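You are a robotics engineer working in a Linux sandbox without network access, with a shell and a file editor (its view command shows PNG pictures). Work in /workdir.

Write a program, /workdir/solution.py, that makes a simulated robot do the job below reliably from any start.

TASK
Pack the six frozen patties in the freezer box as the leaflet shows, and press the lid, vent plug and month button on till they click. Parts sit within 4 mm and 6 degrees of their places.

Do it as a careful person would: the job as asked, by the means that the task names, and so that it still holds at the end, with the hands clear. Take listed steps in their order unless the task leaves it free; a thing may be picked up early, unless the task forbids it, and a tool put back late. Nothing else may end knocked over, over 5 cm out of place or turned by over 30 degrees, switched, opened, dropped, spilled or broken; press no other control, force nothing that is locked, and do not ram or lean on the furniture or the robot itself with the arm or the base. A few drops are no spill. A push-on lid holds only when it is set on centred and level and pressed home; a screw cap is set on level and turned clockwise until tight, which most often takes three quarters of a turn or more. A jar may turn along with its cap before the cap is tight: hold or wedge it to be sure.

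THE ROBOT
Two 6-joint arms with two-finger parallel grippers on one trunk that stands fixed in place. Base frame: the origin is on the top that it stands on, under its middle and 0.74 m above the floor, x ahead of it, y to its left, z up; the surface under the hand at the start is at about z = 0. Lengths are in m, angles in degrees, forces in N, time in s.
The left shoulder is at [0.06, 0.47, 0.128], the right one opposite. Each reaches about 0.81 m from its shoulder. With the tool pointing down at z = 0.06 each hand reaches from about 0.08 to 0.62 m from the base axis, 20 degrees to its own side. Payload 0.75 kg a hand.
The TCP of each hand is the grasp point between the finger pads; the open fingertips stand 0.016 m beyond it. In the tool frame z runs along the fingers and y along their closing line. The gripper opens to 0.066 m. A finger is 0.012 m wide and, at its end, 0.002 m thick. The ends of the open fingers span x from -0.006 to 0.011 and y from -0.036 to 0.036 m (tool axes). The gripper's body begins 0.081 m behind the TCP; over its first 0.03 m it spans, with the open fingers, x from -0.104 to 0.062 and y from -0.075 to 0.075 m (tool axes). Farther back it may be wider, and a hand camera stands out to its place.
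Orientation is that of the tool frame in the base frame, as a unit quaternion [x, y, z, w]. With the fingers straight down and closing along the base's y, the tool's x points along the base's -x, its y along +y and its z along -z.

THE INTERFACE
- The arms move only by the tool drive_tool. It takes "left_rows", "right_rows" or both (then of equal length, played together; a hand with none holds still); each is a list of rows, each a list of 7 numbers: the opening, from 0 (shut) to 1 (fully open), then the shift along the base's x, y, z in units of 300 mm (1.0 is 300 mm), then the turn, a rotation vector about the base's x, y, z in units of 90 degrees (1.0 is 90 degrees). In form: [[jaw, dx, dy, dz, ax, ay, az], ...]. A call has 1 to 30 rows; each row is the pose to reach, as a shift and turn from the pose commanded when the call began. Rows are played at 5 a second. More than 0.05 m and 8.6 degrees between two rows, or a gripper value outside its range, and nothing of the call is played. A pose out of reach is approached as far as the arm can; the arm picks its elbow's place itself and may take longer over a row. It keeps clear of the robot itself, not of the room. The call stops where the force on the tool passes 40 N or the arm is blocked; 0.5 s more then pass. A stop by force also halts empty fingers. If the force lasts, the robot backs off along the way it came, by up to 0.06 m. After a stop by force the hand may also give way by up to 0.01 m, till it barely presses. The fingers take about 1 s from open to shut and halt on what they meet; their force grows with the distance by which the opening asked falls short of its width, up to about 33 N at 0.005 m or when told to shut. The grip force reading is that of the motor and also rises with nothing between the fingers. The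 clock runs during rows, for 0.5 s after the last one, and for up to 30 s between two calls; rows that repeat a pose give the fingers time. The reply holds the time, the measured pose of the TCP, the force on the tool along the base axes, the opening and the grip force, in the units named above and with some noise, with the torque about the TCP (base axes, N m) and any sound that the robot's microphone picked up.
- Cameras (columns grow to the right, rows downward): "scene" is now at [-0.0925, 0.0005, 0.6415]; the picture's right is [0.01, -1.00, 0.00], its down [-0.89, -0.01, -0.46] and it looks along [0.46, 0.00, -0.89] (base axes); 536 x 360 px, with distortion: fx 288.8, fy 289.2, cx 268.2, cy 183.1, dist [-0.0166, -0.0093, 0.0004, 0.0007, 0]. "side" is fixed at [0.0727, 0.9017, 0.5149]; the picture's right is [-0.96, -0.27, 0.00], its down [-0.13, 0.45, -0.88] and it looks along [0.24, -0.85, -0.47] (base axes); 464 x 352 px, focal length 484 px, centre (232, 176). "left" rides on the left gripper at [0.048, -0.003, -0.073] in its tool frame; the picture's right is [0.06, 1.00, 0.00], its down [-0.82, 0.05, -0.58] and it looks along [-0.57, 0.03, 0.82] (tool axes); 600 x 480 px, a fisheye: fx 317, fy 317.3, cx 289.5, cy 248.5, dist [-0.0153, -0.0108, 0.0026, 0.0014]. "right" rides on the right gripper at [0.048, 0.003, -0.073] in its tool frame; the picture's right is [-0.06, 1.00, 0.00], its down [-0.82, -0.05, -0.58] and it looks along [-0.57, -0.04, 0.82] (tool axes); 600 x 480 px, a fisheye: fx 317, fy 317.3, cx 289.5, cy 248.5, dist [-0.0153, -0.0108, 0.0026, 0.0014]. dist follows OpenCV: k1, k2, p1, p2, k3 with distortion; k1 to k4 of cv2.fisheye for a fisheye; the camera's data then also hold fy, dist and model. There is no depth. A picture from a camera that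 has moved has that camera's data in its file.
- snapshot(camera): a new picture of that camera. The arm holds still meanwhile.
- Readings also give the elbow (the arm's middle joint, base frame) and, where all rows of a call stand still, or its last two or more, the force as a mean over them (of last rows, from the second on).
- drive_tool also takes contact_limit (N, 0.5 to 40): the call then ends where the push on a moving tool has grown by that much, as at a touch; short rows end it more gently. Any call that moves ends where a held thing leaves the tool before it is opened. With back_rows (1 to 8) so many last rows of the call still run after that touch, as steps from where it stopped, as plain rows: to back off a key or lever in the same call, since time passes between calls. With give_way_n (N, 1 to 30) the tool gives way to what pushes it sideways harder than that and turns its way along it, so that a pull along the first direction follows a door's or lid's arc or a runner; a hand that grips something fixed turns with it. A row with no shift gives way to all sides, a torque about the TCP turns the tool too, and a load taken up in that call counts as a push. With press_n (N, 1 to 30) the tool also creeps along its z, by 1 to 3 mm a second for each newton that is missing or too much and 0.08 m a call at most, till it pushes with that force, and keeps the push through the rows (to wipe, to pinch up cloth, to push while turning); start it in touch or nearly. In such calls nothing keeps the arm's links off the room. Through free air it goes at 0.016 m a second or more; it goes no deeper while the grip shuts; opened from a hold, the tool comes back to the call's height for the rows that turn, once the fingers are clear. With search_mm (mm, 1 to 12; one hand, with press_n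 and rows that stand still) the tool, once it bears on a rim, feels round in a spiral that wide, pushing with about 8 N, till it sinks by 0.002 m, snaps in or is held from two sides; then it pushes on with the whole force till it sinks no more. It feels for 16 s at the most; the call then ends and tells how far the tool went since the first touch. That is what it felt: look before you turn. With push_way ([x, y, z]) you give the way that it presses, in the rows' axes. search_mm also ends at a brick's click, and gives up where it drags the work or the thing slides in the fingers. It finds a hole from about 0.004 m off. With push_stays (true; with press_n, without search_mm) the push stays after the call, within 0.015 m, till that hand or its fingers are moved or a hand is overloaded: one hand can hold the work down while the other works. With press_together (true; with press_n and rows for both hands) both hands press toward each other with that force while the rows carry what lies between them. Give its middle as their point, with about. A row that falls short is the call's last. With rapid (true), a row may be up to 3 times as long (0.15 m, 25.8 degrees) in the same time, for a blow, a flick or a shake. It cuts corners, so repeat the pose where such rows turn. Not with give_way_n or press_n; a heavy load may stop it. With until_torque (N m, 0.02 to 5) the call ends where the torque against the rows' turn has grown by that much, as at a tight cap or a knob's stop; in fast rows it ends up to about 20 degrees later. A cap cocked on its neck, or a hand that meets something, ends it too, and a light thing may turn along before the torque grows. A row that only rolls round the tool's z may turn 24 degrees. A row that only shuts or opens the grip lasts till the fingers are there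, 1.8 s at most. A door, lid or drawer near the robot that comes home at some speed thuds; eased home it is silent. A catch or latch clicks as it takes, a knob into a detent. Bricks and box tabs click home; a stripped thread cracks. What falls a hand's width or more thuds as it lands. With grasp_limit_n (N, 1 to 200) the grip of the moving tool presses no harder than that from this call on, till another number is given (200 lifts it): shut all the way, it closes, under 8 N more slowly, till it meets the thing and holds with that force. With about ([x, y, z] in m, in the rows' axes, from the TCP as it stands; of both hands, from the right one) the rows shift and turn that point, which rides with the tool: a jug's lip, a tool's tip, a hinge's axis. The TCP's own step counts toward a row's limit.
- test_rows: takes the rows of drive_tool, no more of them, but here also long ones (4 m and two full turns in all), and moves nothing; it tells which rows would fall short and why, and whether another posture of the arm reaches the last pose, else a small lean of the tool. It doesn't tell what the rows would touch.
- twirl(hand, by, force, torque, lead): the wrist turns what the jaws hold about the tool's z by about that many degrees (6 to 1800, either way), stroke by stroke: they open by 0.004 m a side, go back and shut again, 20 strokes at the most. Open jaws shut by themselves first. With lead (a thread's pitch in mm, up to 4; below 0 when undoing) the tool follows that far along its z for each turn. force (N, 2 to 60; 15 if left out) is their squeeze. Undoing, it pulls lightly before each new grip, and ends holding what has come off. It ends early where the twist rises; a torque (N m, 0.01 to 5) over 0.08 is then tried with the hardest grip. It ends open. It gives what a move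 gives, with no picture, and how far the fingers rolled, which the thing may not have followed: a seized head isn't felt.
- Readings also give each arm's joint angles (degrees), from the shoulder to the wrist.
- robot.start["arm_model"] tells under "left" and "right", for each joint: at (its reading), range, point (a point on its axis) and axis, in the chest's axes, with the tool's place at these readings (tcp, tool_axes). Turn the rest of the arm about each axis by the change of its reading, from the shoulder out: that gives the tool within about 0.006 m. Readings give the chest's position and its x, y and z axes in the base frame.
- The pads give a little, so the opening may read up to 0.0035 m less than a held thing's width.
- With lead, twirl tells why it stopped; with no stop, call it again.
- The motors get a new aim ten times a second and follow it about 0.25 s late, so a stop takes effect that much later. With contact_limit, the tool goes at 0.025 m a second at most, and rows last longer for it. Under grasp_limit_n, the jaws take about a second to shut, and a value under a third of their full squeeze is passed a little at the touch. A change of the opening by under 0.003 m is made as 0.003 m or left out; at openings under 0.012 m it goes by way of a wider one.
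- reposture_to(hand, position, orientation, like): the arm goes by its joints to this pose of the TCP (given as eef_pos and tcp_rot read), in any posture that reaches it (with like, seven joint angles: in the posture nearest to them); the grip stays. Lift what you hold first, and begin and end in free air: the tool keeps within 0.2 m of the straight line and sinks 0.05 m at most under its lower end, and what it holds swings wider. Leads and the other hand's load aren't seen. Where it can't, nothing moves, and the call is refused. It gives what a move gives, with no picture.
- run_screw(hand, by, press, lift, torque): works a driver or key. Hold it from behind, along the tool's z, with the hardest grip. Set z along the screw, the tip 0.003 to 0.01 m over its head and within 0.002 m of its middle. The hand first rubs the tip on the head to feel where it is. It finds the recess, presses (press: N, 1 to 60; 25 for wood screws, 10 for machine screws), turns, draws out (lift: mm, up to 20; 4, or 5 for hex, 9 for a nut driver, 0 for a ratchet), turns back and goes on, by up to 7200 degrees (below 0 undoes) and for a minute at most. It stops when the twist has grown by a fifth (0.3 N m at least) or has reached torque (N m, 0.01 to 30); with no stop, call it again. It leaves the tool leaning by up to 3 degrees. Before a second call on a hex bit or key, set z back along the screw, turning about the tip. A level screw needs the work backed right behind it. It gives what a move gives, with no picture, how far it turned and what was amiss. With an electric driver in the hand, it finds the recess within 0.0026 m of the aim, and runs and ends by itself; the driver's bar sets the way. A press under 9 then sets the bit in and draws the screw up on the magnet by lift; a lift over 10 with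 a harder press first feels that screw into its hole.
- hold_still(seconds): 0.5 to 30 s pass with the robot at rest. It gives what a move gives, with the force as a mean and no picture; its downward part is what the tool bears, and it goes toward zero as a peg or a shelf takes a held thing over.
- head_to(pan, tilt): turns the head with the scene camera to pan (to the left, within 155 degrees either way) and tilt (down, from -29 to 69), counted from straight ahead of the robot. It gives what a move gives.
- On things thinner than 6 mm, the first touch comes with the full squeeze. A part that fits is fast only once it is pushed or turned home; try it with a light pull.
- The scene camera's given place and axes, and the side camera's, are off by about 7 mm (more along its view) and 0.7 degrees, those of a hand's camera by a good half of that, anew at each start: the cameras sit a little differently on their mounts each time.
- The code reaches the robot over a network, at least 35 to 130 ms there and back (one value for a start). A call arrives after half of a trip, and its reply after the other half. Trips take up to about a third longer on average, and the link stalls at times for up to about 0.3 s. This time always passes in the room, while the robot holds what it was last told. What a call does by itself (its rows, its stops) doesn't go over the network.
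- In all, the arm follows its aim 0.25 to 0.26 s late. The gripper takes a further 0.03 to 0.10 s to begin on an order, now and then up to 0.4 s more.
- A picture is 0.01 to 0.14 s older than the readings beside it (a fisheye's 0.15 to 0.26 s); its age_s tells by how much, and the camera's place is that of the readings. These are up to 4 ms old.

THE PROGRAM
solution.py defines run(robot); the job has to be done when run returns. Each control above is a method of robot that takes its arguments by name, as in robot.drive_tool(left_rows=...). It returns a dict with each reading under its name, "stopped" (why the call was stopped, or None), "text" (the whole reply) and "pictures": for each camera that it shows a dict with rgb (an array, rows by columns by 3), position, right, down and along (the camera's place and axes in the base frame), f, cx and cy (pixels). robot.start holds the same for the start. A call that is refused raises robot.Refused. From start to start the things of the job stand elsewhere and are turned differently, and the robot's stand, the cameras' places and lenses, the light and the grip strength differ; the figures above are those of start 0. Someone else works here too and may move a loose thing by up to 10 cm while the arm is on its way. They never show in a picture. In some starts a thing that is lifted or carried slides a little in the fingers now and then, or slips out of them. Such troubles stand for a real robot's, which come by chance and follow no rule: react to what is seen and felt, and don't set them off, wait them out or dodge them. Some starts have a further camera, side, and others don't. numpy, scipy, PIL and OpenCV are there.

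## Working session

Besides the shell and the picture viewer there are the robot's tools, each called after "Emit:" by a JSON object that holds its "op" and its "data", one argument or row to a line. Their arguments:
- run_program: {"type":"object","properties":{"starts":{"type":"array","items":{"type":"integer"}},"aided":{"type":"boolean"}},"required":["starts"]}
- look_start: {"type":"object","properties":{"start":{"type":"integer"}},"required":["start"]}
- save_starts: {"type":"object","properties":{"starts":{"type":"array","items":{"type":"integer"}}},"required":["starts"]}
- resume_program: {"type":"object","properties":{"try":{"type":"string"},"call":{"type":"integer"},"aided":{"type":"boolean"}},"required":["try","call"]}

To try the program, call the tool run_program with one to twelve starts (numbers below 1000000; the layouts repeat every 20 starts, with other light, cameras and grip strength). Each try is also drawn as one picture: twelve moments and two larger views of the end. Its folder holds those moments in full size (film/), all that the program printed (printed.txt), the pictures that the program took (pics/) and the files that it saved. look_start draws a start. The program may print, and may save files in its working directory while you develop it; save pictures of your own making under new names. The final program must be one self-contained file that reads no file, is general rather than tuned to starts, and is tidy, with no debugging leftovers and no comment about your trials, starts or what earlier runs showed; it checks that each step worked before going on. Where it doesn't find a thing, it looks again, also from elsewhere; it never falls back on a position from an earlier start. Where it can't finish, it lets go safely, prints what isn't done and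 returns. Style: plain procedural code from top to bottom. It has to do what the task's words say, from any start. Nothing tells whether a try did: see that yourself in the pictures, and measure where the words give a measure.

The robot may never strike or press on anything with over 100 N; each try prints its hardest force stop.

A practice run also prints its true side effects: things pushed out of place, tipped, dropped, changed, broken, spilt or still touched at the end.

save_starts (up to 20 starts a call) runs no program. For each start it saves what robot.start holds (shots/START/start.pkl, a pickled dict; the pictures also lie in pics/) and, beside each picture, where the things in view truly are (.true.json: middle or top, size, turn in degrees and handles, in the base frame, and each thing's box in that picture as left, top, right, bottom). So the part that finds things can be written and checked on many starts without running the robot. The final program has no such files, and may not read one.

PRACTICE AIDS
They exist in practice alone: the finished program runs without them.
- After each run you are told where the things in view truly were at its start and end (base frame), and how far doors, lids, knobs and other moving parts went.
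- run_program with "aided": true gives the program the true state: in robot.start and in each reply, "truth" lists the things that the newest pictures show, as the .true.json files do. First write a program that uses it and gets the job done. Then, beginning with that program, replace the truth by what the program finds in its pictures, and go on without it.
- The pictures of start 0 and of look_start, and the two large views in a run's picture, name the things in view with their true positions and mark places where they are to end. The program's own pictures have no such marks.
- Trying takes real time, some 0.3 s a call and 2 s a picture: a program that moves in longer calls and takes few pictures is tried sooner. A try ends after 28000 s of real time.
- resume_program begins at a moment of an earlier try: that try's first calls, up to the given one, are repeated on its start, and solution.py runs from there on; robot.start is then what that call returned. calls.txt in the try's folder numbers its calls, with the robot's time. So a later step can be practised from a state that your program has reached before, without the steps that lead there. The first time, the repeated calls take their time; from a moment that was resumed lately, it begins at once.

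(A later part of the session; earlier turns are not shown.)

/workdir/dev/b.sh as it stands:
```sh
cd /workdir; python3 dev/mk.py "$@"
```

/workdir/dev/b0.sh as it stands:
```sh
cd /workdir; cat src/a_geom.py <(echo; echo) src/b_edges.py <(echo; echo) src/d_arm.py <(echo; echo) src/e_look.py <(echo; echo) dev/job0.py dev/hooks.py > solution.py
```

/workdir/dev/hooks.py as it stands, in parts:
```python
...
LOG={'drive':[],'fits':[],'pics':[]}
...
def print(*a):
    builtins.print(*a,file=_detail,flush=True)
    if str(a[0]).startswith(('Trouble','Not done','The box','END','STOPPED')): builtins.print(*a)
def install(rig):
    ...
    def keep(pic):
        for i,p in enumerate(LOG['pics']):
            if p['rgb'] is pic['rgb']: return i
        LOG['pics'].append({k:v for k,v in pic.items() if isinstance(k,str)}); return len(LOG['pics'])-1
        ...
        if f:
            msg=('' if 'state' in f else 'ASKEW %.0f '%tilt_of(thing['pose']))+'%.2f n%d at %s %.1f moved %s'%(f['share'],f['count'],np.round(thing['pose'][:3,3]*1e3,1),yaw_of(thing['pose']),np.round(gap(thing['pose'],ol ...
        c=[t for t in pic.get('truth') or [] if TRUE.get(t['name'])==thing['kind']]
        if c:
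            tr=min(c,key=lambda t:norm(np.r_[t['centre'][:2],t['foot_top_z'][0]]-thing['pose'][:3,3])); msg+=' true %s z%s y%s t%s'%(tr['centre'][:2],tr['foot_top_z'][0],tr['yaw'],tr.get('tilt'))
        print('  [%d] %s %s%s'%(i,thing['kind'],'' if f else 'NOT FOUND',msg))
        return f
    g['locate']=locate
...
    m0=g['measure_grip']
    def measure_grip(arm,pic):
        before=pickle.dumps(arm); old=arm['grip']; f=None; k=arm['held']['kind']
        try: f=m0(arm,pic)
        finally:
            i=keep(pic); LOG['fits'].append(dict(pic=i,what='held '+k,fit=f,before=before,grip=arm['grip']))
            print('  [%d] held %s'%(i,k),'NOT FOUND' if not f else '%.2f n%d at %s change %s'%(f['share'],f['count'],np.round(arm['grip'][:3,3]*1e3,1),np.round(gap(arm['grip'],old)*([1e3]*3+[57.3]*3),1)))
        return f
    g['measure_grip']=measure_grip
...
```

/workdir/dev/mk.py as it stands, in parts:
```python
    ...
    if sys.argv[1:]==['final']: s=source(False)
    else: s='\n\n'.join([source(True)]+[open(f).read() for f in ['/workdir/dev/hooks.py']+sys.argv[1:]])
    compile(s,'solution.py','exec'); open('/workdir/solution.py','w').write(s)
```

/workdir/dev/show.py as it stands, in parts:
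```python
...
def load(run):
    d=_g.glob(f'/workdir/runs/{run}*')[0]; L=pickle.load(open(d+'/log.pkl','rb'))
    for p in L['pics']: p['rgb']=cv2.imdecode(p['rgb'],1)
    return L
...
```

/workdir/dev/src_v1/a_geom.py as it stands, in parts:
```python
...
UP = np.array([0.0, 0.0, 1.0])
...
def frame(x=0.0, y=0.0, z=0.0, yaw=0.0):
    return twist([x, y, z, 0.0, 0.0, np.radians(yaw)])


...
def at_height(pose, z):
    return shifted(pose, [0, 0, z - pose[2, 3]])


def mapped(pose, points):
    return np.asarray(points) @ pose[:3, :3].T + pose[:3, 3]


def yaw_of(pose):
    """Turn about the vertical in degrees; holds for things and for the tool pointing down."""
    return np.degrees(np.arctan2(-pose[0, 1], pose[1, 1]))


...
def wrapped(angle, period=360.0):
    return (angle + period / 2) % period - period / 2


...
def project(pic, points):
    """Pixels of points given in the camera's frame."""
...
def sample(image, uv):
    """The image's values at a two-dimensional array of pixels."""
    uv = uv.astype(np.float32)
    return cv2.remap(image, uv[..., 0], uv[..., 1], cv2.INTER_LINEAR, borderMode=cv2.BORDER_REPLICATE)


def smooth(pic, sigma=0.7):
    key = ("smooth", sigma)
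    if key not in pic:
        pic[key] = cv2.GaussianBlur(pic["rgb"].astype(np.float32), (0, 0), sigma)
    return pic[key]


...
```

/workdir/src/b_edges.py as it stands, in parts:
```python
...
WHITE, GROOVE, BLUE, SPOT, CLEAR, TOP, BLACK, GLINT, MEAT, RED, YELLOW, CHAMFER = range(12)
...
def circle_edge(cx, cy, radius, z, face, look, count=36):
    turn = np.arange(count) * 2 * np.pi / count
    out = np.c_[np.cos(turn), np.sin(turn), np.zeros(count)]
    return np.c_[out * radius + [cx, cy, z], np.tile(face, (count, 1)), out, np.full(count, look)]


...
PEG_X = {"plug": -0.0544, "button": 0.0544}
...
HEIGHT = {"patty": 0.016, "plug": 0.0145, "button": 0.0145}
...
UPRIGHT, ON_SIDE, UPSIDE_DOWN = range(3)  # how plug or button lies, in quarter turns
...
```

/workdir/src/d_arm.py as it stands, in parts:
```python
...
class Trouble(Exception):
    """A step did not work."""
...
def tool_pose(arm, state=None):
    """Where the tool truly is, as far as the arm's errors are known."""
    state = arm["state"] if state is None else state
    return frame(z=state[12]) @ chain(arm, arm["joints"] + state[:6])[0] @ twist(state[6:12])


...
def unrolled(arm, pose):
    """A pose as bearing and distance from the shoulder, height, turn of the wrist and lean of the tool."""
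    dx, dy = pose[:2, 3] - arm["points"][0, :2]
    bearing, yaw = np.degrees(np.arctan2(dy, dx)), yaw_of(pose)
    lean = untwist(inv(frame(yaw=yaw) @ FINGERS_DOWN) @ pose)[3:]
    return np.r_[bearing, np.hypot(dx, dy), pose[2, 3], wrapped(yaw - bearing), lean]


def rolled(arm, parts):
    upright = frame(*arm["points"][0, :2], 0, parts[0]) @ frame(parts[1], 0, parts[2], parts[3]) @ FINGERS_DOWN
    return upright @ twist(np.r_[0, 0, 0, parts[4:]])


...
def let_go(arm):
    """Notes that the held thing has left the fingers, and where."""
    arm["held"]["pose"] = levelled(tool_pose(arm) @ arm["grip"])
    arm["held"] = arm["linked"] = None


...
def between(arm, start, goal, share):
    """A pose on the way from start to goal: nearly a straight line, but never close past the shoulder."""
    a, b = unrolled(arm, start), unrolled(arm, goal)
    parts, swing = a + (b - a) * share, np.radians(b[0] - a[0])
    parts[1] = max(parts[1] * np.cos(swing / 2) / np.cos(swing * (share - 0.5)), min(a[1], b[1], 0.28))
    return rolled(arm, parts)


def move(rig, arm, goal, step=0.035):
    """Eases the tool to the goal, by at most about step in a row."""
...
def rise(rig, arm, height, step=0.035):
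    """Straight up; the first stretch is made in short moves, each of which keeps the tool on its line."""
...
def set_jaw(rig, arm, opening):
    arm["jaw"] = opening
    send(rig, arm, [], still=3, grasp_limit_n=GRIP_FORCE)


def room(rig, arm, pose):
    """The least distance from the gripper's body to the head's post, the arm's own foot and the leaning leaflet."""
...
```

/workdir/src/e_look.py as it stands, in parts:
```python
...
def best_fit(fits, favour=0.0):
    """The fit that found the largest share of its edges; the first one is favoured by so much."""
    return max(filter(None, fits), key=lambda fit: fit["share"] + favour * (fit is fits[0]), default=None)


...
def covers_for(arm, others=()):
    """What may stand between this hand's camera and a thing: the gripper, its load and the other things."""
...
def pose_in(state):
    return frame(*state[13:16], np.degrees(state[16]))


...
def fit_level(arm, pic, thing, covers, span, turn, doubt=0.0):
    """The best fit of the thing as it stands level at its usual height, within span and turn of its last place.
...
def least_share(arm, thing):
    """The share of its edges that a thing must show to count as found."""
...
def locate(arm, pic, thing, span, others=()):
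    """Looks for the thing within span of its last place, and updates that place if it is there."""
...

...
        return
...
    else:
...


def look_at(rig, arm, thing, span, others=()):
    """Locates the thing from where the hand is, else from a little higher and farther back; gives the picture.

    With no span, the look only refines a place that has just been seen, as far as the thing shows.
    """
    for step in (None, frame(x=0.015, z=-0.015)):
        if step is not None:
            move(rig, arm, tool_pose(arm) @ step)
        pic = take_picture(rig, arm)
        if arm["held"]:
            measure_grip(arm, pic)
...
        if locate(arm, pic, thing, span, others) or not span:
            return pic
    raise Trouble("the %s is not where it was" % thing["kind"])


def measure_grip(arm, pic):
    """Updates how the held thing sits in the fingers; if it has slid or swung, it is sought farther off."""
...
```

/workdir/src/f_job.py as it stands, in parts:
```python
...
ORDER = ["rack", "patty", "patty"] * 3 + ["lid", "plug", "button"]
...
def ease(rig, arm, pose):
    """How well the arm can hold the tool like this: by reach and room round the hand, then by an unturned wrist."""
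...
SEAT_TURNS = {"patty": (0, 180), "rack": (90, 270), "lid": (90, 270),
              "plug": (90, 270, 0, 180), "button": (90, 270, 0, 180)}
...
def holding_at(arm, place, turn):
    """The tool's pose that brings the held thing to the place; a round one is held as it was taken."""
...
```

```bash
cd /workdir && python3 - <<'E'
def sub(f,old,new):
    s=open(f).read(); assert s.count(old)==1,(f,old,s.count(old)); open(f,'w').write(s.replace(old,new))
L='src/e_look.py'
sub(L,'''def look_at(rig, arm, thing, span, others=()):''','''def judge_lie(arm, pic, thing, span):
    """Finds out whether plug or button stands upright, lies on its side or shows its dark hole."""
    covers = covers_for(arm)
    flat = best_fit([fit_level(arm, pic, dict(thing, lie=lie), covers, span, 0) for lie in (UPRIGHT, UPSIDE_DOWN)])
    guesses = [dict(thing, lie=ON_SIDE, pose=thing["pose"] @ frame(yaw=yaw)) for yaw in range(0, 360, 30)]
    fit = best_fit([flat] + [fit_level(arm, pic, guess, covers, span, 10) for guess in guesses], 0.1)
    if not fit or fit["share"] < (least_share(arm, thing) if fit is flat else 0.6):
        return
    if fit is flat:
        rings = [circle_edge(0, 0, radius, HEIGHT[thing["kind"]], UP, TOP)[:, :3] for radius in (0.002, 0.008)]
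        middle, face = np.median(sample(smooth(pic), project(pic, mapped(fit["pose"], rings)))[..., 0], axis=1)
        thing["lie"] = UPSIDE_DOWN if middle < 0.75 * face else UPRIGHT
    else:
        # From above its two ends look much alike, so an earlier idea of which is the top is kept.
        pose = pose_in(fit["state"])
        flip = 180 * (thing["lie"] == ON_SIDE and abs(wrapped(yaw_of(pose) - yaw_of(thing["pose"]))) > 90)
        thing["lie"], thing["pose"], arm["linked"] = ON_SIDE, pose @ frame(yaw=flip), None


def look_at(rig, arm, thing, span, others=()):''')
sub(L,'''            measure_grip(arm, pic)
        if locate(''','''            measure_grip(arm, pic)
        if thing["kind"] in PEG_X and span > 0.02:
            judge_lie(arm, pic, thing, span)
        if locate(''')
sub('dev/hooks.py','''    m0=g['measure_grip']''','''    j0=g['judge_lie']
    def judge_lie(arm,pic,thing,span):
        LOG.setdefault('extra',[]).append((keep(pic),dict(thing),pickle.dumps(arm))); j0(arm,pic,thing,span); print('  [%d] lie'%keep(pic),thing['lie'])
    g['judge_lie']=judge_lie
    m0=g['measure_grip']''')
E
cat > dev/tw_fling.py <<'E'
# lid and caps only; each cap is let go, leaned, somewhere on its way (twice)
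ORDER[:]=['lid','plug','button']
SHARE=(0.0,0.8)
def tweak(rig):
    g=globals(); s0=g['set_down']; rng=np.random.default_rng(int(abs(rig['robot'].start['left_eef_pos'][0])*1e4)); seen=[]
    def set_down(rig,arm,holder,seat):
        k=arm['held']['kind']
        if k in PEG_X and seen.count(k)<2:
            seen.append(k); share=rng.uniform(*SHARE)
            goal=holding_at(arm,at_height(holder['pose']@seat,0.122),max(SEAT_TURNS[k],key=lambda t:ease(rig,arm,holding_at(arm,at_height(holder['pose']@seat,0.09),t))))
            rise(rig,arm,goal[2,3]); p=unrolled(arm,between(arm,tool_pose(arm),goal,share)); move(rig,arm,rolled(arm,p))
            q=p.copy(); q[5]+=np.radians(rng.choice([-1,1])*rng.uniform(20,45))
            if room(rig,arm,rolled(arm,q))>0.01 and q[1]>0.2 and q[5]<0.8: move(rig,arm,rolled(arm,q))
            t=arm['held']; let_go(arm); set_jaw(rig,arm,min(arm['opening']+0.01,0.066)); move(rig,arm,rolled(arm,p)); set_jaw(rig,arm,0.0)
            raise Trouble('TEST drop %s share %.2f at %s'%(k,share,np.round(t['pose'][:3,3],3)))
        return s0(rig,arm,holder,seat)
    g['set_down']=set_down
E
bash dev/b.sh dev/tw_fling.py && python3 -c "import solution" && python3 - <<'E'
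import sys; sys.path.insert(0,'/workdir/dev')
import pickle,glob,re,numpy as np
for d in sorted(glob.glob('/workdir/runs/0*')):
    try: txt=open(d+'/detail.txt').read()
    except Exception: continue
    calls=[int(c) for c in re.findall(r'STOPPED \[[\d.]+, (\d+)\].*left the tool',txt)]
    if not calls: continue
    try: D=pickle.load(open(d+'/log.pkl','rb'))['drive']
    except Exception: continue
    for c in calls:
        i=[i for i,x in enumerate(D) if x.get('call')==c]
        if not i: continue
        i=i[0]; j=i-1
        while j>0 and D[j]['held']: j-=1
        print(d[-14:],D[i-1]['held'],D[i]['by'],'held for %.1f s'%(D[i]['t']-D[j]['t']),np.round(D[j]['T'][:3,3],3),'->',np.round(D[i]['T'][:3,3],3))
E
```

```text
s/017_start119 patty ['pick', 'rise', 'move', 'drive', 'drive'] held for 3.7 s [0.383 0.314 0.03 ] -> [0.383 0.313 0.052]
s/018_start109 box ['bring_box', 'rise', 'move', 'drive', 'drive'] held for 4.0 s [0.277 0.132 0.07 ] -> [0.278 0.132 0.107]
s/018_start112 rack ['travel', 'rise', 'move', 'drive', 'drive'] held for 11.5 s [ 0.333 -0.311  0.028] -> [ 0.333 -0.311  0.14 ]
s/021_start120 patty ['f', 'lower', 'move', 'drive', 'drive'] held for 38.3 s [0.334 0.078 0.026] -> [0.183 0.002 0.078]
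s/022_start124 rack ['pick', 'rise', 'move', 'drive', 'drive'] held for 3.7 s [0.338 0.46  0.03 ] -> [0.34  0.46  0.053]
s/022_start124 lid ['pick', 'rise', 'move', 'drive', 'drive'] held for 4.0 s [ 0.405 -0.225  0.035] -> [ 0.405 -0.223  0.061]
/024_start1000 rack ['pick', 'rise', 'move', 'drive', 'drive'] held for 4.3 s [ 0.328 -0.368  0.028] -> [ 0.329 -0.368  0.054]
/024_start1015 lid ['travel', 'rise', 'move', 'drive', 'drive'] held for 11.5 s [ 0.463 -0.238  0.034] -> [ 0.465 -0.238  0.144]
/025_start1023 rack ['pick', 'rise', 'move', 'drive', 'drive'] held for 4.2 s [0.291 0.5   0.029] -> [0.291 0.501 0.054]
/025_start1023 patty ['set_down', 'travel', 'move', 'drive', 'drive'] held for 15.7 s [0.234 0.361 0.029] -> [0.215 0.178 0.128]
/025_start1023 patty ['travel', 'rise', 'move', 'drive', 'drive'] held for 12.1 s [ 0.24  -0.075  0.027] -> [ 0.24  -0.075  0.135]
/027_start2019 patty ['pick', 'rise', 'move', 'drive', 'drive'] held for 6.3 s [0.287 0.325 0.028] -> [0.288 0.324 0.07 ]
/027_start2019 patty ['set_down', 'travel', 'move', 'drive', 'drive'] held for 17.3 s [0.285 0.323 0.027] -> [0.183 0.033 0.122]
/027_start2019 patty ['travel', 'rise', 'move', 'drive', 'drive'] held for 9.7 s [ 0.474 -0.109  0.026] -> [ 0.476 -0.107  0.093]
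```

Emit:
{"op": "run_program", "data": {
  "starts": [203,205,206,208,214,219],
  "aided": true
}}

```text
start 203: the program ran to its end; ended at 1502 s after 700 calls; force stops 0; side effects: none; picture: runs/030_start203/film.png
truly, at the start (base frame, m): freezer box middle [0.265, 0.182, 0.037], turned 43.0 degrees; patty rack middle [0.294, 0.504, 0.015], turned -90.0 degrees; frozen patty middle [0.232, 0.365, 0.012], turned -90.0 degrees; frozen patty middle [0.332, 0.366, 0.012], turned 40.0 degrees; patty rack middle [0.431, 0.505, 0.015], turned -90.0 degrees; frozen patty middle [0.432, 0.366, 0.012], turned -20.0 degrees; frozen patty middle [0.233, -0.073, 0.012], turned 110.0 degrees; patty rack middle [0.293, -0.212, 0.015], turned -90.0 degrees; frozen patty middle [0.333, -0.072, 0.012], turned 50.0 degrees; frozen patty middle [0.433, -0.072, 0.012], turned -180.0 degrees; freezer box lid middle [0.432, -0.204, 0.019], turned -90.0 degrees; vent plug middle [0.204, 0.421, 0.011], turned -54.0 degrees; month button middle [0.192, -0.256, 0.011], turned -129.0 degrees; red tray middle [0.334, -0.169, 0.006], turned -90.0 degrees; freezer box leaflet middle [0.594, 0.148, 0.133], turned -90.0 degrees; black tray middle [0.331, 0.462, 0.006], turned -90.0 degrees
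truly, at the end (base frame, m): freezer box middle [0.19, 0.038, 0.037], turned 0.0 degrees; patty rack middle [0.294, 0.504, 0.015], turned -90.0 degrees; frozen patty middle [0.232, 0.365, 0.012], turned -90.0 degrees; frozen patty middle [0.332, 0.366, 0.012], turned 40.0 degrees; patty rack middle [0.431, 0.505, 0.015], turned -90.0 degrees; frozen patty middle [0.432, 0.366, 0.012], turned -20.0 degrees; frozen patty middle [0.234, -0.073, 0.012], turned 110.0 degrees; patty rack middle [0.298, -0.208, 0.015], turned -90.0 degrees; frozen patty middle [0.335, -0.07, 0.012], turned 50.0 degrees; frozen patty middle [0.434, -0.072, 0.012], turned -180.0 degrees; freezer box lid middle [0.19, 0.038, 0.08], turned 0.0 degrees; vent plug middle [0.136, 0.038, 0.084], turned 170.0 degrees; month button middle [0.244, 0.037, 0.085], turned 12.0 degrees; black tray middle [0.331, 0.462, 0.006], turned -90.0 degrees; napkin middle [0.324, 0.726, 0.025], its own corners [[0.362, 0.771, 0.001], [0.201, 0.743, 0.008], [0.355, 0.656, 0.036], [0.446, 0.681, 0.002]], 21% lying open; red tray middle [0.334, -0.168, 0.006], turned -90.0 degrees
Trouble: TEST drop plug share 0.34 at [0.24  0.32  0.129]
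Trouble: the plug is not where it was
Trouble: TEST drop plug share 0.76 at [0.117 0.093 0.123]
Trouble: TEST drop button share 0.55 at [ 0.25  -0.101  0.13 ]
Trouble: something is in the fingers' way at the button
Trouble: something is in the fingers' way at the button
Trouble: something is in the fingers' way at the button
Trouble: TEST drop button share 0.43 at [ 0.138 -0.093  0.125]
The box is packed; lid, vent plug and month button have clicked home.
END [1502.0, 700]

start 205: the program ran to its end; ended at 1216 s after 553 calls; force stops 0; side effects: none; picture: runs/030_start205/film.png
truly, at the start (base frame, m): freezer box middle [0.234, 0.168, 0.037], turned -174.0 degrees; patty rack middle [0.345, 0.508, 0.015], turned -90.0 degrees; frozen patty middle [0.282, 0.369, 0.012], turned -90.0 degrees; frozen patty middle [0.382, 0.369, 0.012], turned 40.0 degrees; patty rack middle [0.482, 0.508, 0.015], turned -90.0 degrees; frozen patty middle [0.482, 0.369, 0.012], turned -20.0 degrees; frozen patty middle [0.282, -0.069, 0.012], turned 110.0 degrees; patty rack middle [0.341, -0.208, 0.015], turned -90.0 degrees; frozen patty middle [0.382, -0.069, 0.012], turned 50.0 degrees; frozen patty middle [0.482, -0.069, 0.012], turned -180.0 degrees; freezer box lid middle [0.48, -0.201, 0.019], turned -90.0 degrees; vent plug middle [0.163, 0.552, 0.007], turned -19.0 degrees; month button middle [0.106, -0.093, 0.007], turned 158.0 degrees; red tray middle [0.382, -0.165, 0.006], turned -90.0 degrees; black tray middle [0.382, 0.465, 0.006], turned -90.0 degrees; freezer box leaflet middle [0.643, 0.15, 0.133], turned -90.0 degrees
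truly, at the end (base frame, m): freezer box middle [0.168, 0.037, 0.037], turned 177.0 degrees; patty rack middle [0.345, 0.508, 0.015], turned -90.0 degrees; frozen patty middle [0.282, 0.369, 0.012], turned -90.0 degrees; frozen patty middle [0.382, 0.369, 0.012], turned 40.0 degrees; patty rack middle [0.482, 0.508, 0.015], turned -90.0 degrees; frozen patty middle [0.482, 0.369, 0.012], turned -20.0 degrees; frozen patty middle [0.282, -0.069, 0.012], turned 110.0 degrees; patty rack middle [0.341, -0.208, 0.015], turned -90.0 degrees; frozen patty middle [0.382, -0.069, 0.012], turned 50.0 degrees; frozen patty middle [0.482, -0.069, 0.012], turned -180.0 degrees; freezer box lid middle [0.168, 0.037, 0.08], turned -3.0 degrees; vent plug middle [0.114, 0.04, 0.084], turned 13.0 degrees; month button middle [0.531, 0.188, 0.018], turned 40.0 degrees; black tray middle [0.382, 0.465, 0.006], turned -90.0 degrees; napkin middle [0.374, 0.726, 0.025], its own corners [[0.412, 0.771, 0.001], [0.251, 0.743, 0.008], [0.405, 0.656, 0.036], [0.496, 0.681, 0.002]], 21% lying open; red tray middle [0.382, -0.165, 0.006], turned -90.0 degrees
Trouble: TEST drop plug share 0.07 at [0.186 0.539 0.122]
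Trouble: TEST drop plug share 0.49 at [0.21  0.399 0.12 ]
Trouble: TEST drop button share 0.35 at [ 0.149 -0.058  0.125]
Trouble: TEST drop button share 0.76 at [0.201 0.02  0.128]
Trouble: the fingers missed the button
Trouble: the button is not where it was
Trouble: the button is not where it was
Trouble: the button is not where it was
Not done: button.
END [1215.9, 553]

start 206: the program ran to its end; ended at 919 s after 440 calls; force stops 0; side effects: none; picture: runs/030_start206/film.png
truly, at the start (base frame, m): freezer box middle [0.179, 0.097, 0.037], turned -179.0 degrees; patty rack middle [0.295, 0.408, 0.015], turned -90.0 degrees; frozen patty middle [0.232, 0.269, 0.012], turned -90.0 degrees; frozen patty middle [0.332, 0.269, 0.012], turned 40.0 degrees; patty rack middle [0.432, 0.408, 0.015], turned -90.0 degrees; frozen patty middle [0.432, 0.269, 0.012], turned -20.0 degrees; frozen patty middle [0.232, -0.169, 0.012], turned 110.0 degrees; patty rack middle [0.291, -0.308, 0.015], turned -90.0 degrees; frozen patty middle [0.332, -0.169, 0.012], turned 50.0 degrees; frozen patty middle [0.432, -0.169, 0.012], turned -180.0 degrees; freezer box lid middle [0.43, -0.301, 0.019], turned -90.0 degrees; vent plug middle [0.196, 0.473, 0.011], turned 135.0 degrees; month button middle [0.111, -0.232, 0.007], turned 1.0 degrees; red tray middle [0.332, -0.265, 0.006], turned -90.0 degrees; freezer box leaflet middle [0.593, 0.05, 0.133], turned -90.0 degrees; black tray middle [0.332, 0.365, 0.006], turned -90.0 degrees
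truly, at the end (base frame, m): freezer box middle [0.225, -0.008, 0.037], turned 179.0 degrees; patty rack middle [0.295, 0.408, 0.015], turned -90.0 degrees; frozen patty middle [0.232, 0.269, 0.012], turned -90.0 degrees; frozen patty middle [0.332, 0.269, 0.012], turned 40.0 degrees; patty rack middle [0.432, 0.408, 0.015], turned -90.0 degrees; frozen patty middle [0.432, 0.269, 0.012], turned -20.0 degrees; frozen patty middle [0.232, -0.169, 0.012], turned 110.0 degrees; patty rack middle [0.291, -0.308, 0.015], turned -90.0 degrees; frozen patty middle [0.332, -0.169, 0.012], turned 50.0 degrees; frozen patty middle [0.432, -0.169, 0.012], turned -180.0 degrees; freezer box lid middle [0.225, -0.008, 0.08], turned -1.0 degrees; vent plug middle [0.171, -0.007, 0.085], turned 141.0 degrees; month button middle [0.279, -0.009, 0.085], turned -174.0 degrees; napkin middle [0.324, 0.626, 0.025], its own corners [[0.362, 0.671, 0.001], [0.201, 0.643, 0.008], [0.355, 0.556, 0.036], [0.446, 0.581, 0.002]], 21% lying open; black tray middle [0.332, 0.365, 0.006], turned -90.0 degrees; red tray middle [0.332, -0.265, 0.006], turned -90.0 degrees
Trouble: TEST drop plug share 0.38 at [0.242 0.36  0.118]
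Trouble: TEST drop plug share 0.68 at [0.226 0.147 0.128]
Trouble: TEST drop button share 0.54 at [ 0.193 -0.117  0.129]
Trouble: TEST drop button share 0.53 at [ 0.246 -0.102  0.128]
The box is packed; lid, vent plug and month button have clicked home.
END [919.4, 440]

start 208: the program ran to its end; ended at 1306 s after 616 calls; force stops 0; side effects: none; picture: runs/030_start208/film.png
truly, at the start (base frame, m): freezer box middle [0.287, -0.008, 0.037], turned -14.0 degrees; patty rack middle [0.345, 0.358, 0.015], turned -90.0 degrees; frozen patty middle [0.282, 0.219, 0.012], turned -90.0 degrees; frozen patty middle [0.382, 0.219, 0.012], turned 40.0 degrees; patty rack middle [0.482, 0.358, 0.015], turned -90.0 degrees; frozen patty middle [0.482, 0.219, 0.012], turned -20.0 degrees; frozen patty middle [0.282, -0.219, 0.012], turned 110.0 degrees; patty rack middle [0.341, -0.358, 0.015], turned -90.0 degrees; frozen patty middle [0.382, -0.219, 0.012], turned 50.0 degrees; frozen patty middle [0.482, -0.219, 0.012], turned -180.0 degrees; freezer box lid middle [0.48, -0.351, 0.019], turned -90.0 degrees; vent plug middle [0.115, 0.298, 0.007], turned -26.0 degrees; month button middle [0.252, -0.33, 0.011], turned -107.0 degrees; red tray middle [0.382, -0.315, 0.006], turned -90.0 degrees; freezer box leaflet middle [0.643, 0.0, 0.133], turned -90.0 degrees; black tray middle [0.382, 0.315, 0.006], turned -90.0 degrees
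truly, at the end (base frame, m): freezer box middle [0.286, -0.009, 0.037], turned -13.0 degrees; patty rack middle [0.345, 0.358, 0.015], turned -90.0 degrees; frozen patty middle [0.282, 0.219, 0.012], turned -90.0 degrees; frozen patty middle [0.382, 0.219, 0.012], turned 40.0 degrees; patty rack middle [0.482, 0.358, 0.015], turned -90.0 degrees; frozen patty middle [0.482, 0.219, 0.012], turned -20.0 degrees; frozen patty middle [0.281, -0.219, 0.012], turned 109.0 degrees; patty rack middle [0.341, -0.358, 0.015], turned -90.0 degrees; frozen patty middle [0.386, -0.217, 0.012], turned 49.0 degrees; frozen patty middle [0.482, -0.219, 0.012], turned -180.0 degrees; freezer box lid middle [0.286, -0.009, 0.08], turned -13.0 degrees; vent plug middle [0.233, 0.003, 0.085], turned 179.0 degrees; month button middle [0.339, -0.02, 0.085], turned 143.0 degrees; napkin middle [0.374, 0.576, 0.025], its own corners [[0.412, 0.621, 0.001], [0.251, 0.593, 0.008], [0.405, 0.506, 0.036], [0.496, 0.531, 0.002]], 21% lying open; red tray middle [0.382, -0.315, 0.006], turned -90.0 degrees; black tray middle [0.382, 0.315, 0.006], turned -90.0 degrees
Trouble: TEST drop plug share 0.62 at [0.179 0.124 0.129]
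Trouble: TEST drop plug share 0.80 at [0.22  0.08  0.126]
Trouble: TEST drop button share 0.34 at [ 0.299 -0.228  0.131]
Trouble: TEST drop button share 0.54 at [ 0.185 -0.101  0.129]
The box is packed; lid, vent plug and month button have clicked home.
END [1306.2, 616]

start 214: the program ran to its end; ended at 1571 s after 732 calls; force stops 0; side effects: none; picture: runs/030_start214/film.png
truly, at the start (base frame, m): freezer box middle [0.249, -0.062, 0.037], turned 36.0 degrees; patty rack middle [0.345, 0.358, 0.015], turned -90.0 degrees; frozen patty middle [0.282, 0.219, 0.012], turned -90.0 degrees; frozen patty middle [0.382, 0.219, 0.012], turned 40.0 degrees; patty rack middle [0.482, 0.358, 0.015], turned -90.0 degrees; frozen patty middle [0.482, 0.219, 0.012], turned -20.0 degrees; frozen patty middle [0.282, -0.219, 0.012], turned 110.0 degrees; patty rack middle [0.341, -0.358, 0.015], turned -90.0 degrees; frozen patty middle [0.382, -0.219, 0.012], turned 50.0 degrees; frozen patty middle [0.482, -0.219, 0.012], turned -180.0 degrees; freezer box lid middle [0.48, -0.351, 0.019], turned -90.0 degrees; vent plug middle [0.15, 0.365, 0.007], turned 76.0 degrees; month button middle [0.174, -0.365, 0.007], turned -37.0 degrees; red tray middle [0.382, -0.315, 0.006], turned -90.0 degrees; freezer box leaflet middle [0.643, 0.0, 0.133], turned -90.0 degrees; black tray middle [0.382, 0.315, 0.006], turned -90.0 degrees
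truly, at the end (base frame, m): freezer box middle [0.237, 0.0, 0.037], turned -2.0 degrees; patty rack middle [0.345, 0.358, 0.015], turned -90.0 degrees; frozen patty middle [0.282, 0.219, 0.012], turned -90.0 degrees; frozen patty middle [0.382, 0.219, 0.012], turned 40.0 degrees; patty rack middle [0.482, 0.358, 0.015], turned -90.0 degrees; frozen patty middle [0.482, 0.219, 0.012], turned -20.0 degrees; frozen patty middle [0.284, -0.219, 0.012], turned 110.0 degrees; patty rack middle [0.341, -0.358, 0.015], turned -90.0 degrees; frozen patty middle [0.382, -0.219, 0.012], turned 50.0 degrees; frozen patty middle [0.482, -0.219, 0.012], turned -180.0 degrees; freezer box lid middle [0.237, 0.0, 0.08], turned -2.0 degrees; vent plug middle [0.183, 0.002, 0.085], turned -103.0 degrees; month button middle [0.291, -0.002, 0.085], turned -32.0 degrees; napkin middle [0.374, 0.576, 0.025], its own corners [[0.411, 0.622, 0.001], [0.25, 0.593, 0.008], [0.405, 0.506, 0.036], [0.496, 0.531, 0.002]], 21% lying open; red tray middle [0.382, -0.315, 0.006], turned -90.0 degrees; black tray middle [0.382, 0.315, 0.006], turned -90.0 degrees
Trouble: TEST drop plug share 0.28 at [0.177 0.284 0.127]
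Trouble: TEST drop plug share 0.38 at [0.102 0.128 0.125]
Trouble: TEST drop button share 0.52 at [ 0.25  -0.2    0.126]
Trouble: the button is not where it was
Trouble: TEST drop button share 0.58 at [ 0.172 -0.064  0.128]
The box is packed; lid, vent plug and month button have clicked home.
END [1570.5, 732]

start 219: the program ran to its end; ended at 1082 s after 535 calls; force stops 0; side effects: none; picture: runs/030_start219/film.png
truly, at the start (base frame, m): freezer box middle [0.326, 0.088, 0.037], turned 99.0 degrees; patty rack middle [0.345, 0.458, 0.015], turned -90.0 degrees; frozen patty middle [0.282, 0.319, 0.012], turned -90.0 degrees; frozen patty middle [0.382, 0.319, 0.012], turned 40.0 degrees; patty rack middle [0.482, 0.458, 0.015], turned -90.0 degrees; frozen patty middle [0.482, 0.319, 0.012], turned -20.0 degrees; frozen patty middle [0.282, -0.119, 0.012], turned 110.0 degrees; patty rack middle [0.341, -0.258, 0.015], turned -90.0 degrees; frozen patty middle [0.382, -0.119, 0.012], turned 50.0 degrees; frozen patty middle [0.482, -0.119, 0.012], turned -180.0 degrees; freezer box lid middle [0.48, -0.251, 0.019], turned -90.0 degrees; vent plug middle [0.178, 0.48, 0.007], turned -46.0 degrees; month button middle [0.087, -0.269, 0.007], turned -66.0 degrees; red tray middle [0.382, -0.215, 0.006], turned -90.0 degrees; freezer box leaflet middle [0.643, 0.1, 0.133], turned -90.0 degrees; black tray middle [0.382, 0.415, 0.006], turned -90.0 degrees
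truly, at the end (base frame, m): freezer box middle [0.227, 0.01, 0.037], turned -176.0 degrees; patty rack middle [0.345, 0.458, 0.015], turned -90.0 degrees; frozen patty middle [0.282, 0.319, 0.012], turned -90.0 degrees; frozen patty middle [0.382, 0.319, 0.012], turned 40.0 degrees; patty rack middle [0.482, 0.458, 0.015], turned -90.0 degrees; frozen patty middle [0.482, 0.319, 0.012], turned -20.0 degrees; frozen patty middle [0.282, -0.119, 0.012], turned 110.0 degrees; patty rack middle [0.341, -0.258, 0.015], turned -90.0 degrees; frozen patty middle [0.382, -0.119, 0.012], turned 50.0 degrees; frozen patty middle [0.482, -0.119, 0.012], turned -180.0 degrees; freezer box lid middle [0.227, 0.01, 0.08], turned 4.0 degrees; vent plug middle [0.173, 0.006, 0.084], turned 108.0 degrees; month button middle [0.281, 0.014, 0.085], turned 3.0 degrees; black tray middle [0.382, 0.415, 0.006], turned -90.0 degrees; napkin middle [0.374, 0.676, 0.025], its own corners [[0.412, 0.721, 0.001], [0.251, 0.693, 0.008], [0.405, 0.606, 0.036], [0.496, 0.631, 0.002]], 21% lying open; red tray middle [0.382, -0.215, 0.006], turned -90.0 degrees
Trouble: TEST drop plug share 0.65 at [0.246 0.26  0.124]
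Trouble: TEST drop plug share 0.16 at [0.245 0.231 0.126]
Trouble: TEST drop button share 0.32 at [ 0.14  -0.164  0.128]
Trouble: TEST drop button share 0.42 at [ 0.145 -0.136  0.124]
The box is packed; lid, vent plug and month button have clicked home.
END [1081.8, 535]
```

```bash
cd /workdir && for s in 203 205 206 208 214 219; do echo "== $s"; grep -E "TEST|lie |Trouble|STOP" runs/030_start$s/detail.txt | sed -E 's/^  \[[0-9]+\] lie /L/; s/Trouble: //' | cut -c1-40 | tr '\n' ';'; echo; done; echo; awk '/TEST drop button share 0.76/,0' runs/030_start205/detail.txt | cut -c1-170; echo; awk '/TEST drop button share 0.55/,/TEST drop button share 0.43/' runs/030_start203/detail.txt | cut -c1-170 | head -50
```

```text
== 203
L0;TEST drop plug share 0.34 at [0.24  0.32;L0;L0;the plug is not where it was;L1;L1;L0;TEST drop plug share 0.76 at [0.117 0.09;L2;L2;L1;L0;L0;TEST drop button share 0.55 at [ 0.25  -;L2;something is in the fingers' way at the ;L2;something is in the fingers' way at the ;L2;something is in the fingers' way at the ;L2;L2;L1;L0;TEST drop button share 0.43 at [ 0.138 -;L0;
== 205
L0;TEST drop plug share 0.07 at [0.186 0.53;L0;TEST drop plug share 0.49 at [0.21  0.39;L2;L2;L1;L0;L0;TEST drop button share 0.35 at [ 0.149 -;L0;TEST drop button share 0.76 at [0.201 0.;L0;the fingers missed the button;L0;L0;the button is not where it was;L0;L0;the button is not where it was;L0;L0;the button is not where it was;
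== 206
L0;TEST drop plug share 0.38 at [0.242 0.36;L0;TEST drop plug share 0.68 at [0.226 0.14;L0;L0;TEST drop button share 0.54 at [ 0.193 -;L0;TEST drop button share 0.53 at [ 0.246 -;L2;L2;L1;L0;
== 208
L0;TEST drop plug share 0.62 at [0.179 0.12;L0;TEST drop plug share 0.80 at [0.22  0.08;L2;L2;L1;L0;L0;TEST drop button share 0.34 at [ 0.299 -;L2;L2;L1;L0;TEST drop button share 0.54 at [ 0.185 -;L2;L2;L1;L0;
== 214
L0;TEST drop plug share 0.28 at [0.177 0.28;L1;L1;L0;TEST drop plug share 0.38 at [0.102 0.12;L1;L1;L2;L1;L0;L0;TEST drop button share 0.52 at [ 0.25  -;L2;the button is not where it was;L2;L2;L1;L0;TEST drop button share 0.58 at [ 0.172 -;L2;L2;L1;L0;
== 219
L0;TEST drop plug share 0.65 at [0.246 0.26;L0;TEST drop plug share 0.16 at [0.245 0.23;L0;L0;TEST drop button share 0.32 at [ 0.14  -;L2;L2;L1;L0;TEST drop button share 0.42 at [ 0.145 -;L2;L2;L1;L0;

Trouble: TEST drop button share 0.76 at [0.201 0.02  0.128]
===== survey [767.7, 369] 
  [48] scene
  [49] lid 0.99 n174 at [190.5  40.8  76.3] -1.1 moved [25.5  0.8 -0.8  4.9] true [0.167, 0.038] z0.065 y-3.0 t0
   > survey leaflet [0.585 0.166]  
  [50] lid 0.99 n153 at [190.9  40.7  76.3] -1.4 moved [ 0.4 -0.1 -0.  -0.4] true [0.167, 0.038] z0.065 y-3.0 t0
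  [50] button 0.47 n135 at [245.3  43.1  78. ] -1.4 moved [0.  3.8 1.7 0. ] true [0.531, 0.188] z-0.003 y40.0 t90
   > check_seat off button [0.  3.8 1.7] 
   > lower z 0.1098 miss [ 0.5  0.7 -0.5 -0.1  0.1  0.1] F [ 0.4 -1.7  3.4] 0.0005
   > press 4 3 4 3 3 11 14 16 16 16 20 18 19 21 28 32 27 33 34 37 2 
  [51] lid 1.00 n138 at [191.4  39.1  76.4] -1.7 moved [ 0.5 -1.6  0.1 -0.3] true [0.168, 0.037] z0.065 y-4.0 t0
  [51] button 0.47 n135 at [245.7  41.2  78.4] -1.7 moved [-0.1  3.7  1.9  0. ] true [0.531, 0.188] z-0.003 y40.0 t90
   > check_seat off button [-0.1  3.7  1.9] 
   > lower z 0.1099 miss [ 0.4 -0.7  0.4 -0.1 -0.   0.2] F [0.1 1.4 1.1] -0.0004
   > press 4 0 4 4 5 12 13 15 16 19 16 20 18 22 24 24 32 35 5 
  [52] lid 1.00 n139 at [191.6  38.4  76.2] -1.8 moved [ 0.2 -0.7 -0.2 -0.1] true [0.168, 0.036] z0.065 y-4.0 t0
  [52] button 0.47 n135 at [246.   40.4  78.1] -1.8 moved [0.1 3.7 1.9 0. ] true [0.531, 0.188] z-0.003 y40.0 t90
   > check_seat off button [0.1 3.7 1.9] 
===== deliver [891.5, 445] ('button', [0.246, 0.04])
  [53] lie 0
  [53] button 0.47 n135 at [243.1  40.6  78.1] -1.8 moved [-3.   0.2  0.  -0. ] true [0.531, 0.188] z-0.003 y40.0 t90
  [54] button 0.50 n135 at [249.   37.1  78. ] -1.8 moved [ 5.9 -3.6 -0.1  0. ] true [0.531, 0.188] z-0.003 y40.0 t90
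   > lower z 0.0985 miss [-0.8 -1.2  1.8 -0.1  0.   0.1] F [ 0.9 -3.2  4.2] -0.0018
Trouble: the fingers missed the button
===== survey [925.1, 461] 
  [55] scene
  [56] lid 1.00 n170 at [191.2  39.6  75.9] -1.4 moved [26.2 -0.4 -1.3  4.6] true [0.168, 0.037] z0.065 y-3.0 t0
  [57] scene
  [58] lid 1.00 n170 at [191.3  39.5  75.9] -1.5 moved [26.3  2.  -1.3  4.5] true [0.168, 0.037] z0.065 y-3.0 t0
  [59] scene
  [60] lid 1.00 n166 at [191.3  39.5  75.9] -1.4 moved [23.8 -3.  -1.2  4.6] true [0.168, 0.037] z0.065 y-3.0 t0
   > survey leaflet [0.586 0.167] button[317  -1] 
  [61] lid 0.96 n169 at [179.4  32.2  77.2] -4.8 moved [-12.   -7.3   1.3  -3.4] true [0.168, 0.037] z0.065 y-3.0 t0
===== deliver [1014.1, 489] ('button', [0.317, -0.001])
  [62] lie 0
  [62] button NOT FOUND true [0.531, 0.188] z-0.003 y40.0 t90
  [63] lie 0
  [63] button NOT FOUND true [0.531, 0.188] z-0.003 y40.0 t90
Trouble: the button is not where it was
===== survey [1024.1, 493] 
  [64] scene
  [65] lid 0.99 n172 at [191.4  39.4  75.9] -1.4 moved [23.9 -0.6 -1.2  4.6] true [0.168, 0.037] z0.065 y-3.0 t0
  [66] scene
  [67] lid 1.00 n169 at [191.4  39.4  76. ] -1.4 moved [26.4  1.9 -1.2  4.6] true [0.168, 0.037] z0.065 y-3.0 t0
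  [68] scene
  [69] lid 1.00 n167 at [191.4  39.4  76. ] -1.5 moved [23.9 -3.1 -1.2  4.5] true [0.168, 0.037] z0.065 y-3.0 t0
   > survey leaflet [0.586 0.167] button[317  79] 
===== deliver [1094.7, 516] ('button', [0.317, 0.079])
  [70] lie 0
  [70] button NOT FOUND true [0.531, 0.188] z-0.003 y40.0 t90
  [71] lie 0
  [71] button NOT FOUND true [0.531, 0.188] z-0.003 y40.0 t90
Trouble: the button is not where it was
===== survey [1106.9, 520] 
  [72] scene
  [73] lid 1.00 n169 at [191.4  39.4  76. ] -1.5 moved [26.4 -0.6 -1.2  4.5] true [0.168, 0.037] z0.065 y-3.0 t0
  [74] scene
  [75] lid 1.00 n169 at [191.4  39.3  76. ] -1.5 moved [26.4  1.8 -1.1  4.5] true [0.168, 0.037] z0.065 y-3.0 t0
  [76] scene
  [77] lid 1.00 n167 at [191.4  39.4  76. ] -1.5 moved [23.9 -3.1 -1.1  4.5] true [0.168, 0.037] z0.065 y-3.0 t0
   > survey leaflet [0.586 0.167] button[317  -1] 
  [78] lid 0.96 n168 at [179.4  32.3  77.3] -4.8 moved [-12.   -7.1   1.3  -3.4] true [0.168, 0.037] z0.065 y-3.0 t0
===== deliver [1194.3, 547] ('button', [0.317, -0.001])
  [79] lie 0
  [79] button NOT FOUND true [0.531, 0.188] z-0.003 y40.0 t90
  [80] lie 0
  [80] button NOT FOUND true [0.531, 0.188] z-0.003 y40.0 t90
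Trouble: the button is not where it was
Not done: button.
END [1215.9, 553]

Trouble: TEST drop button share 0.55 at [ 0.25  -0.101  0.13 ]
===== survey [872.5, 414] 
  [51] scene
  [52] lid 0.99 n158 at [192.4  33.2  76.6] -0.4 moved [-2.6 -9.3 -0.5 -0.4] true [0.188, 0.035] z0.065 y-2.0 t0
   > survey leaflet [0.525 0.168] button[ 330 -118] 
  [53] lid 1.00 n153 at [196.6  28.7  77.3] 0.9 moved [ 4.2 -4.5  0.7  1.3] true [0.188, 0.035] z0.065 y-2.0 t0
===== deliver [906.0, 425] ('button', [0.33, -0.118])
  [54] lie 2
  [54] button 0.91 n174 at [ 322.9 -130.9    3.1] 0.3 moved [ -7.1 -13.4   1.1   0.3] true [0.317, -0.121] z0.004 y174.0 t171
  [55] button 0.65 n178 at [ 320.4 -131.3    3.7] 176.0 moved [-2.4 -0.4  0.6 -0. ] true [0.317, -0.121] z0.004 y174.0 t171
   > lower z 0.0242 miss [ -1.8  -1.5 -15.   -0.7   0.7  -0.2] F [-7.  -6.1 20.6] 0.015
Trouble: something is in the fingers' way at the button
===== survey [933.5, 438] 
  [56] scene
  [57] lid 0.98 n158 at [192.4  33.1  76.6] -0.4 moved [-2.6 -9.4 -0.4 -0.4] true [0.188, 0.035] z0.065 y-2.0 t0
   > survey leaflet [0.535 0.171] button[ 333 -115] 
  [58] lid 1.00 n151 at [196.7  28.5  76.8] 0.9 moved [ 4.4 -4.6  0.2  1.3] true [0.188, 0.035] z0.065 y-2.0 t0
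===== deliver [966.8, 449] ('button', [0.333, -0.115])
  [59] lie 2
  [59] button 0.87 n174 at [ 325.3 -127.9    2.9] -0.0 moved [ -7.2 -12.9   0.9  -0. ] true [0.32, -0.118] z0.004 y175.0 t171
  [60] button 0.70 n179 at [ 323.3 -128.1    3.9] 176.2 moved [-2.1 -0.2  0.9  0.2] true [0.32, -0.118] z0.004 y175.0 t171
   > lower z 0.0244 miss [ -1.8  -2.4 -14.8  -0.6   0.5   0.3] F [-0.6  1.  19.2] 0.0148
Trouble: something is in the fingers' way at the button
===== survey [991.4, 461] 
  [61] scene
  [62] lid 0.98 n158 at [192.3  33.   76.6] -0.4 moved [-2.7 -9.5 -0.4 -0.4] true [0.188, 0.035] z0.065 y-2.0 t0
   > survey leaflet [0.525 0.168] button[ 333 -115] 
  [63] lid 1.00 n145 at [196.8  28.2  76.8] 1.0 moved [ 4.5 -4.8  0.2  1.3] true [0.188, 0.035] z0.065 y-2.0 t0
===== deliver [1024.7, 472] ('button', [0.333, -0.115])
  [64] lie 2
  [64] button 0.90 n177 at [ 326.6 -127.6    2.9] 0.5 moved [ -5.9 -12.6   0.9   0.5] true [0.321, -0.116] z0.004 y174.0 t171
  [65] button 0.58 n178 at [ 324.2 -126.5    3.9] 176.3 moved [-2.4  1.1  1.   1.4] true [0.321, -0.116] z0.004 y174.0 t171
   > lower z 0.0244 miss [-1.8 -2.  -8.5 -0.6  0.6 -0.1] F [-4.4 -5.2 15.4] 0.0085
Trouble: something is in the fingers' way at the button
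===== survey [1051.9, 485] 
  [66] scene
  [67] lid 0.99 n158 at [192.3  33.   76.6] -0.4 moved [-2.7 -9.5 -0.4 -0.4] true [0.188, 0.035] z0.065 y-2.0 t0
   > survey leaflet [0.525 0.168] button[ 333 -113] 
  [68] lid 1.00 n156 at [196.6  28.2  76.6] 0.9 moved [ 4.2 -4.8 -0.   1.2] true [0.188, 0.035] z0.065 y-2.0 t0
===== deliver [1085.2, 496] ('button', [0.333, -0.113])
  [69] lie 2
  [69] button 0.88 n175 at [ 324.8 -126.4    1.7] 0.1 moved [ -7.7 -13.9  -0.3   0.1] true [0.321, -0.116] z0.004 y174.0 t171
  [70] button 0.66 n178 at [ 322.9 -127.1    3. ] 175.4 moved [-1.9 -0.7  1.3 -0.6] true [0.321, -0.116] z0.004 y174.0 t171
   > lower z 0.0235 miss [ 0.6 -1.1 -0.2 -0.1 -0.1 -0.2] F [3.5 2.9 2.4] 0.0002
   > grasp button right yaw 106 wrist 53 lean -0 room 0.146 opening 0.0348 
   > lower z 0.0215 miss [-0.2  0.4 -0.   0.1  0.1  0.4] F [-0.8  0.3  4.4] 0.0
   > release opening 0.0470 
  [71] lie 2
  [71] button 0.91 n178 at [  83.4 -184.1   -2.2] 175.9 moved [ 3.4  0.9 -4.2 -0.1]
  [72] button 0.79 n140 at [  83.3 -186.2   -0.4] 176.0 moved [-0.1 -2.1  1.8 -0. ]
```

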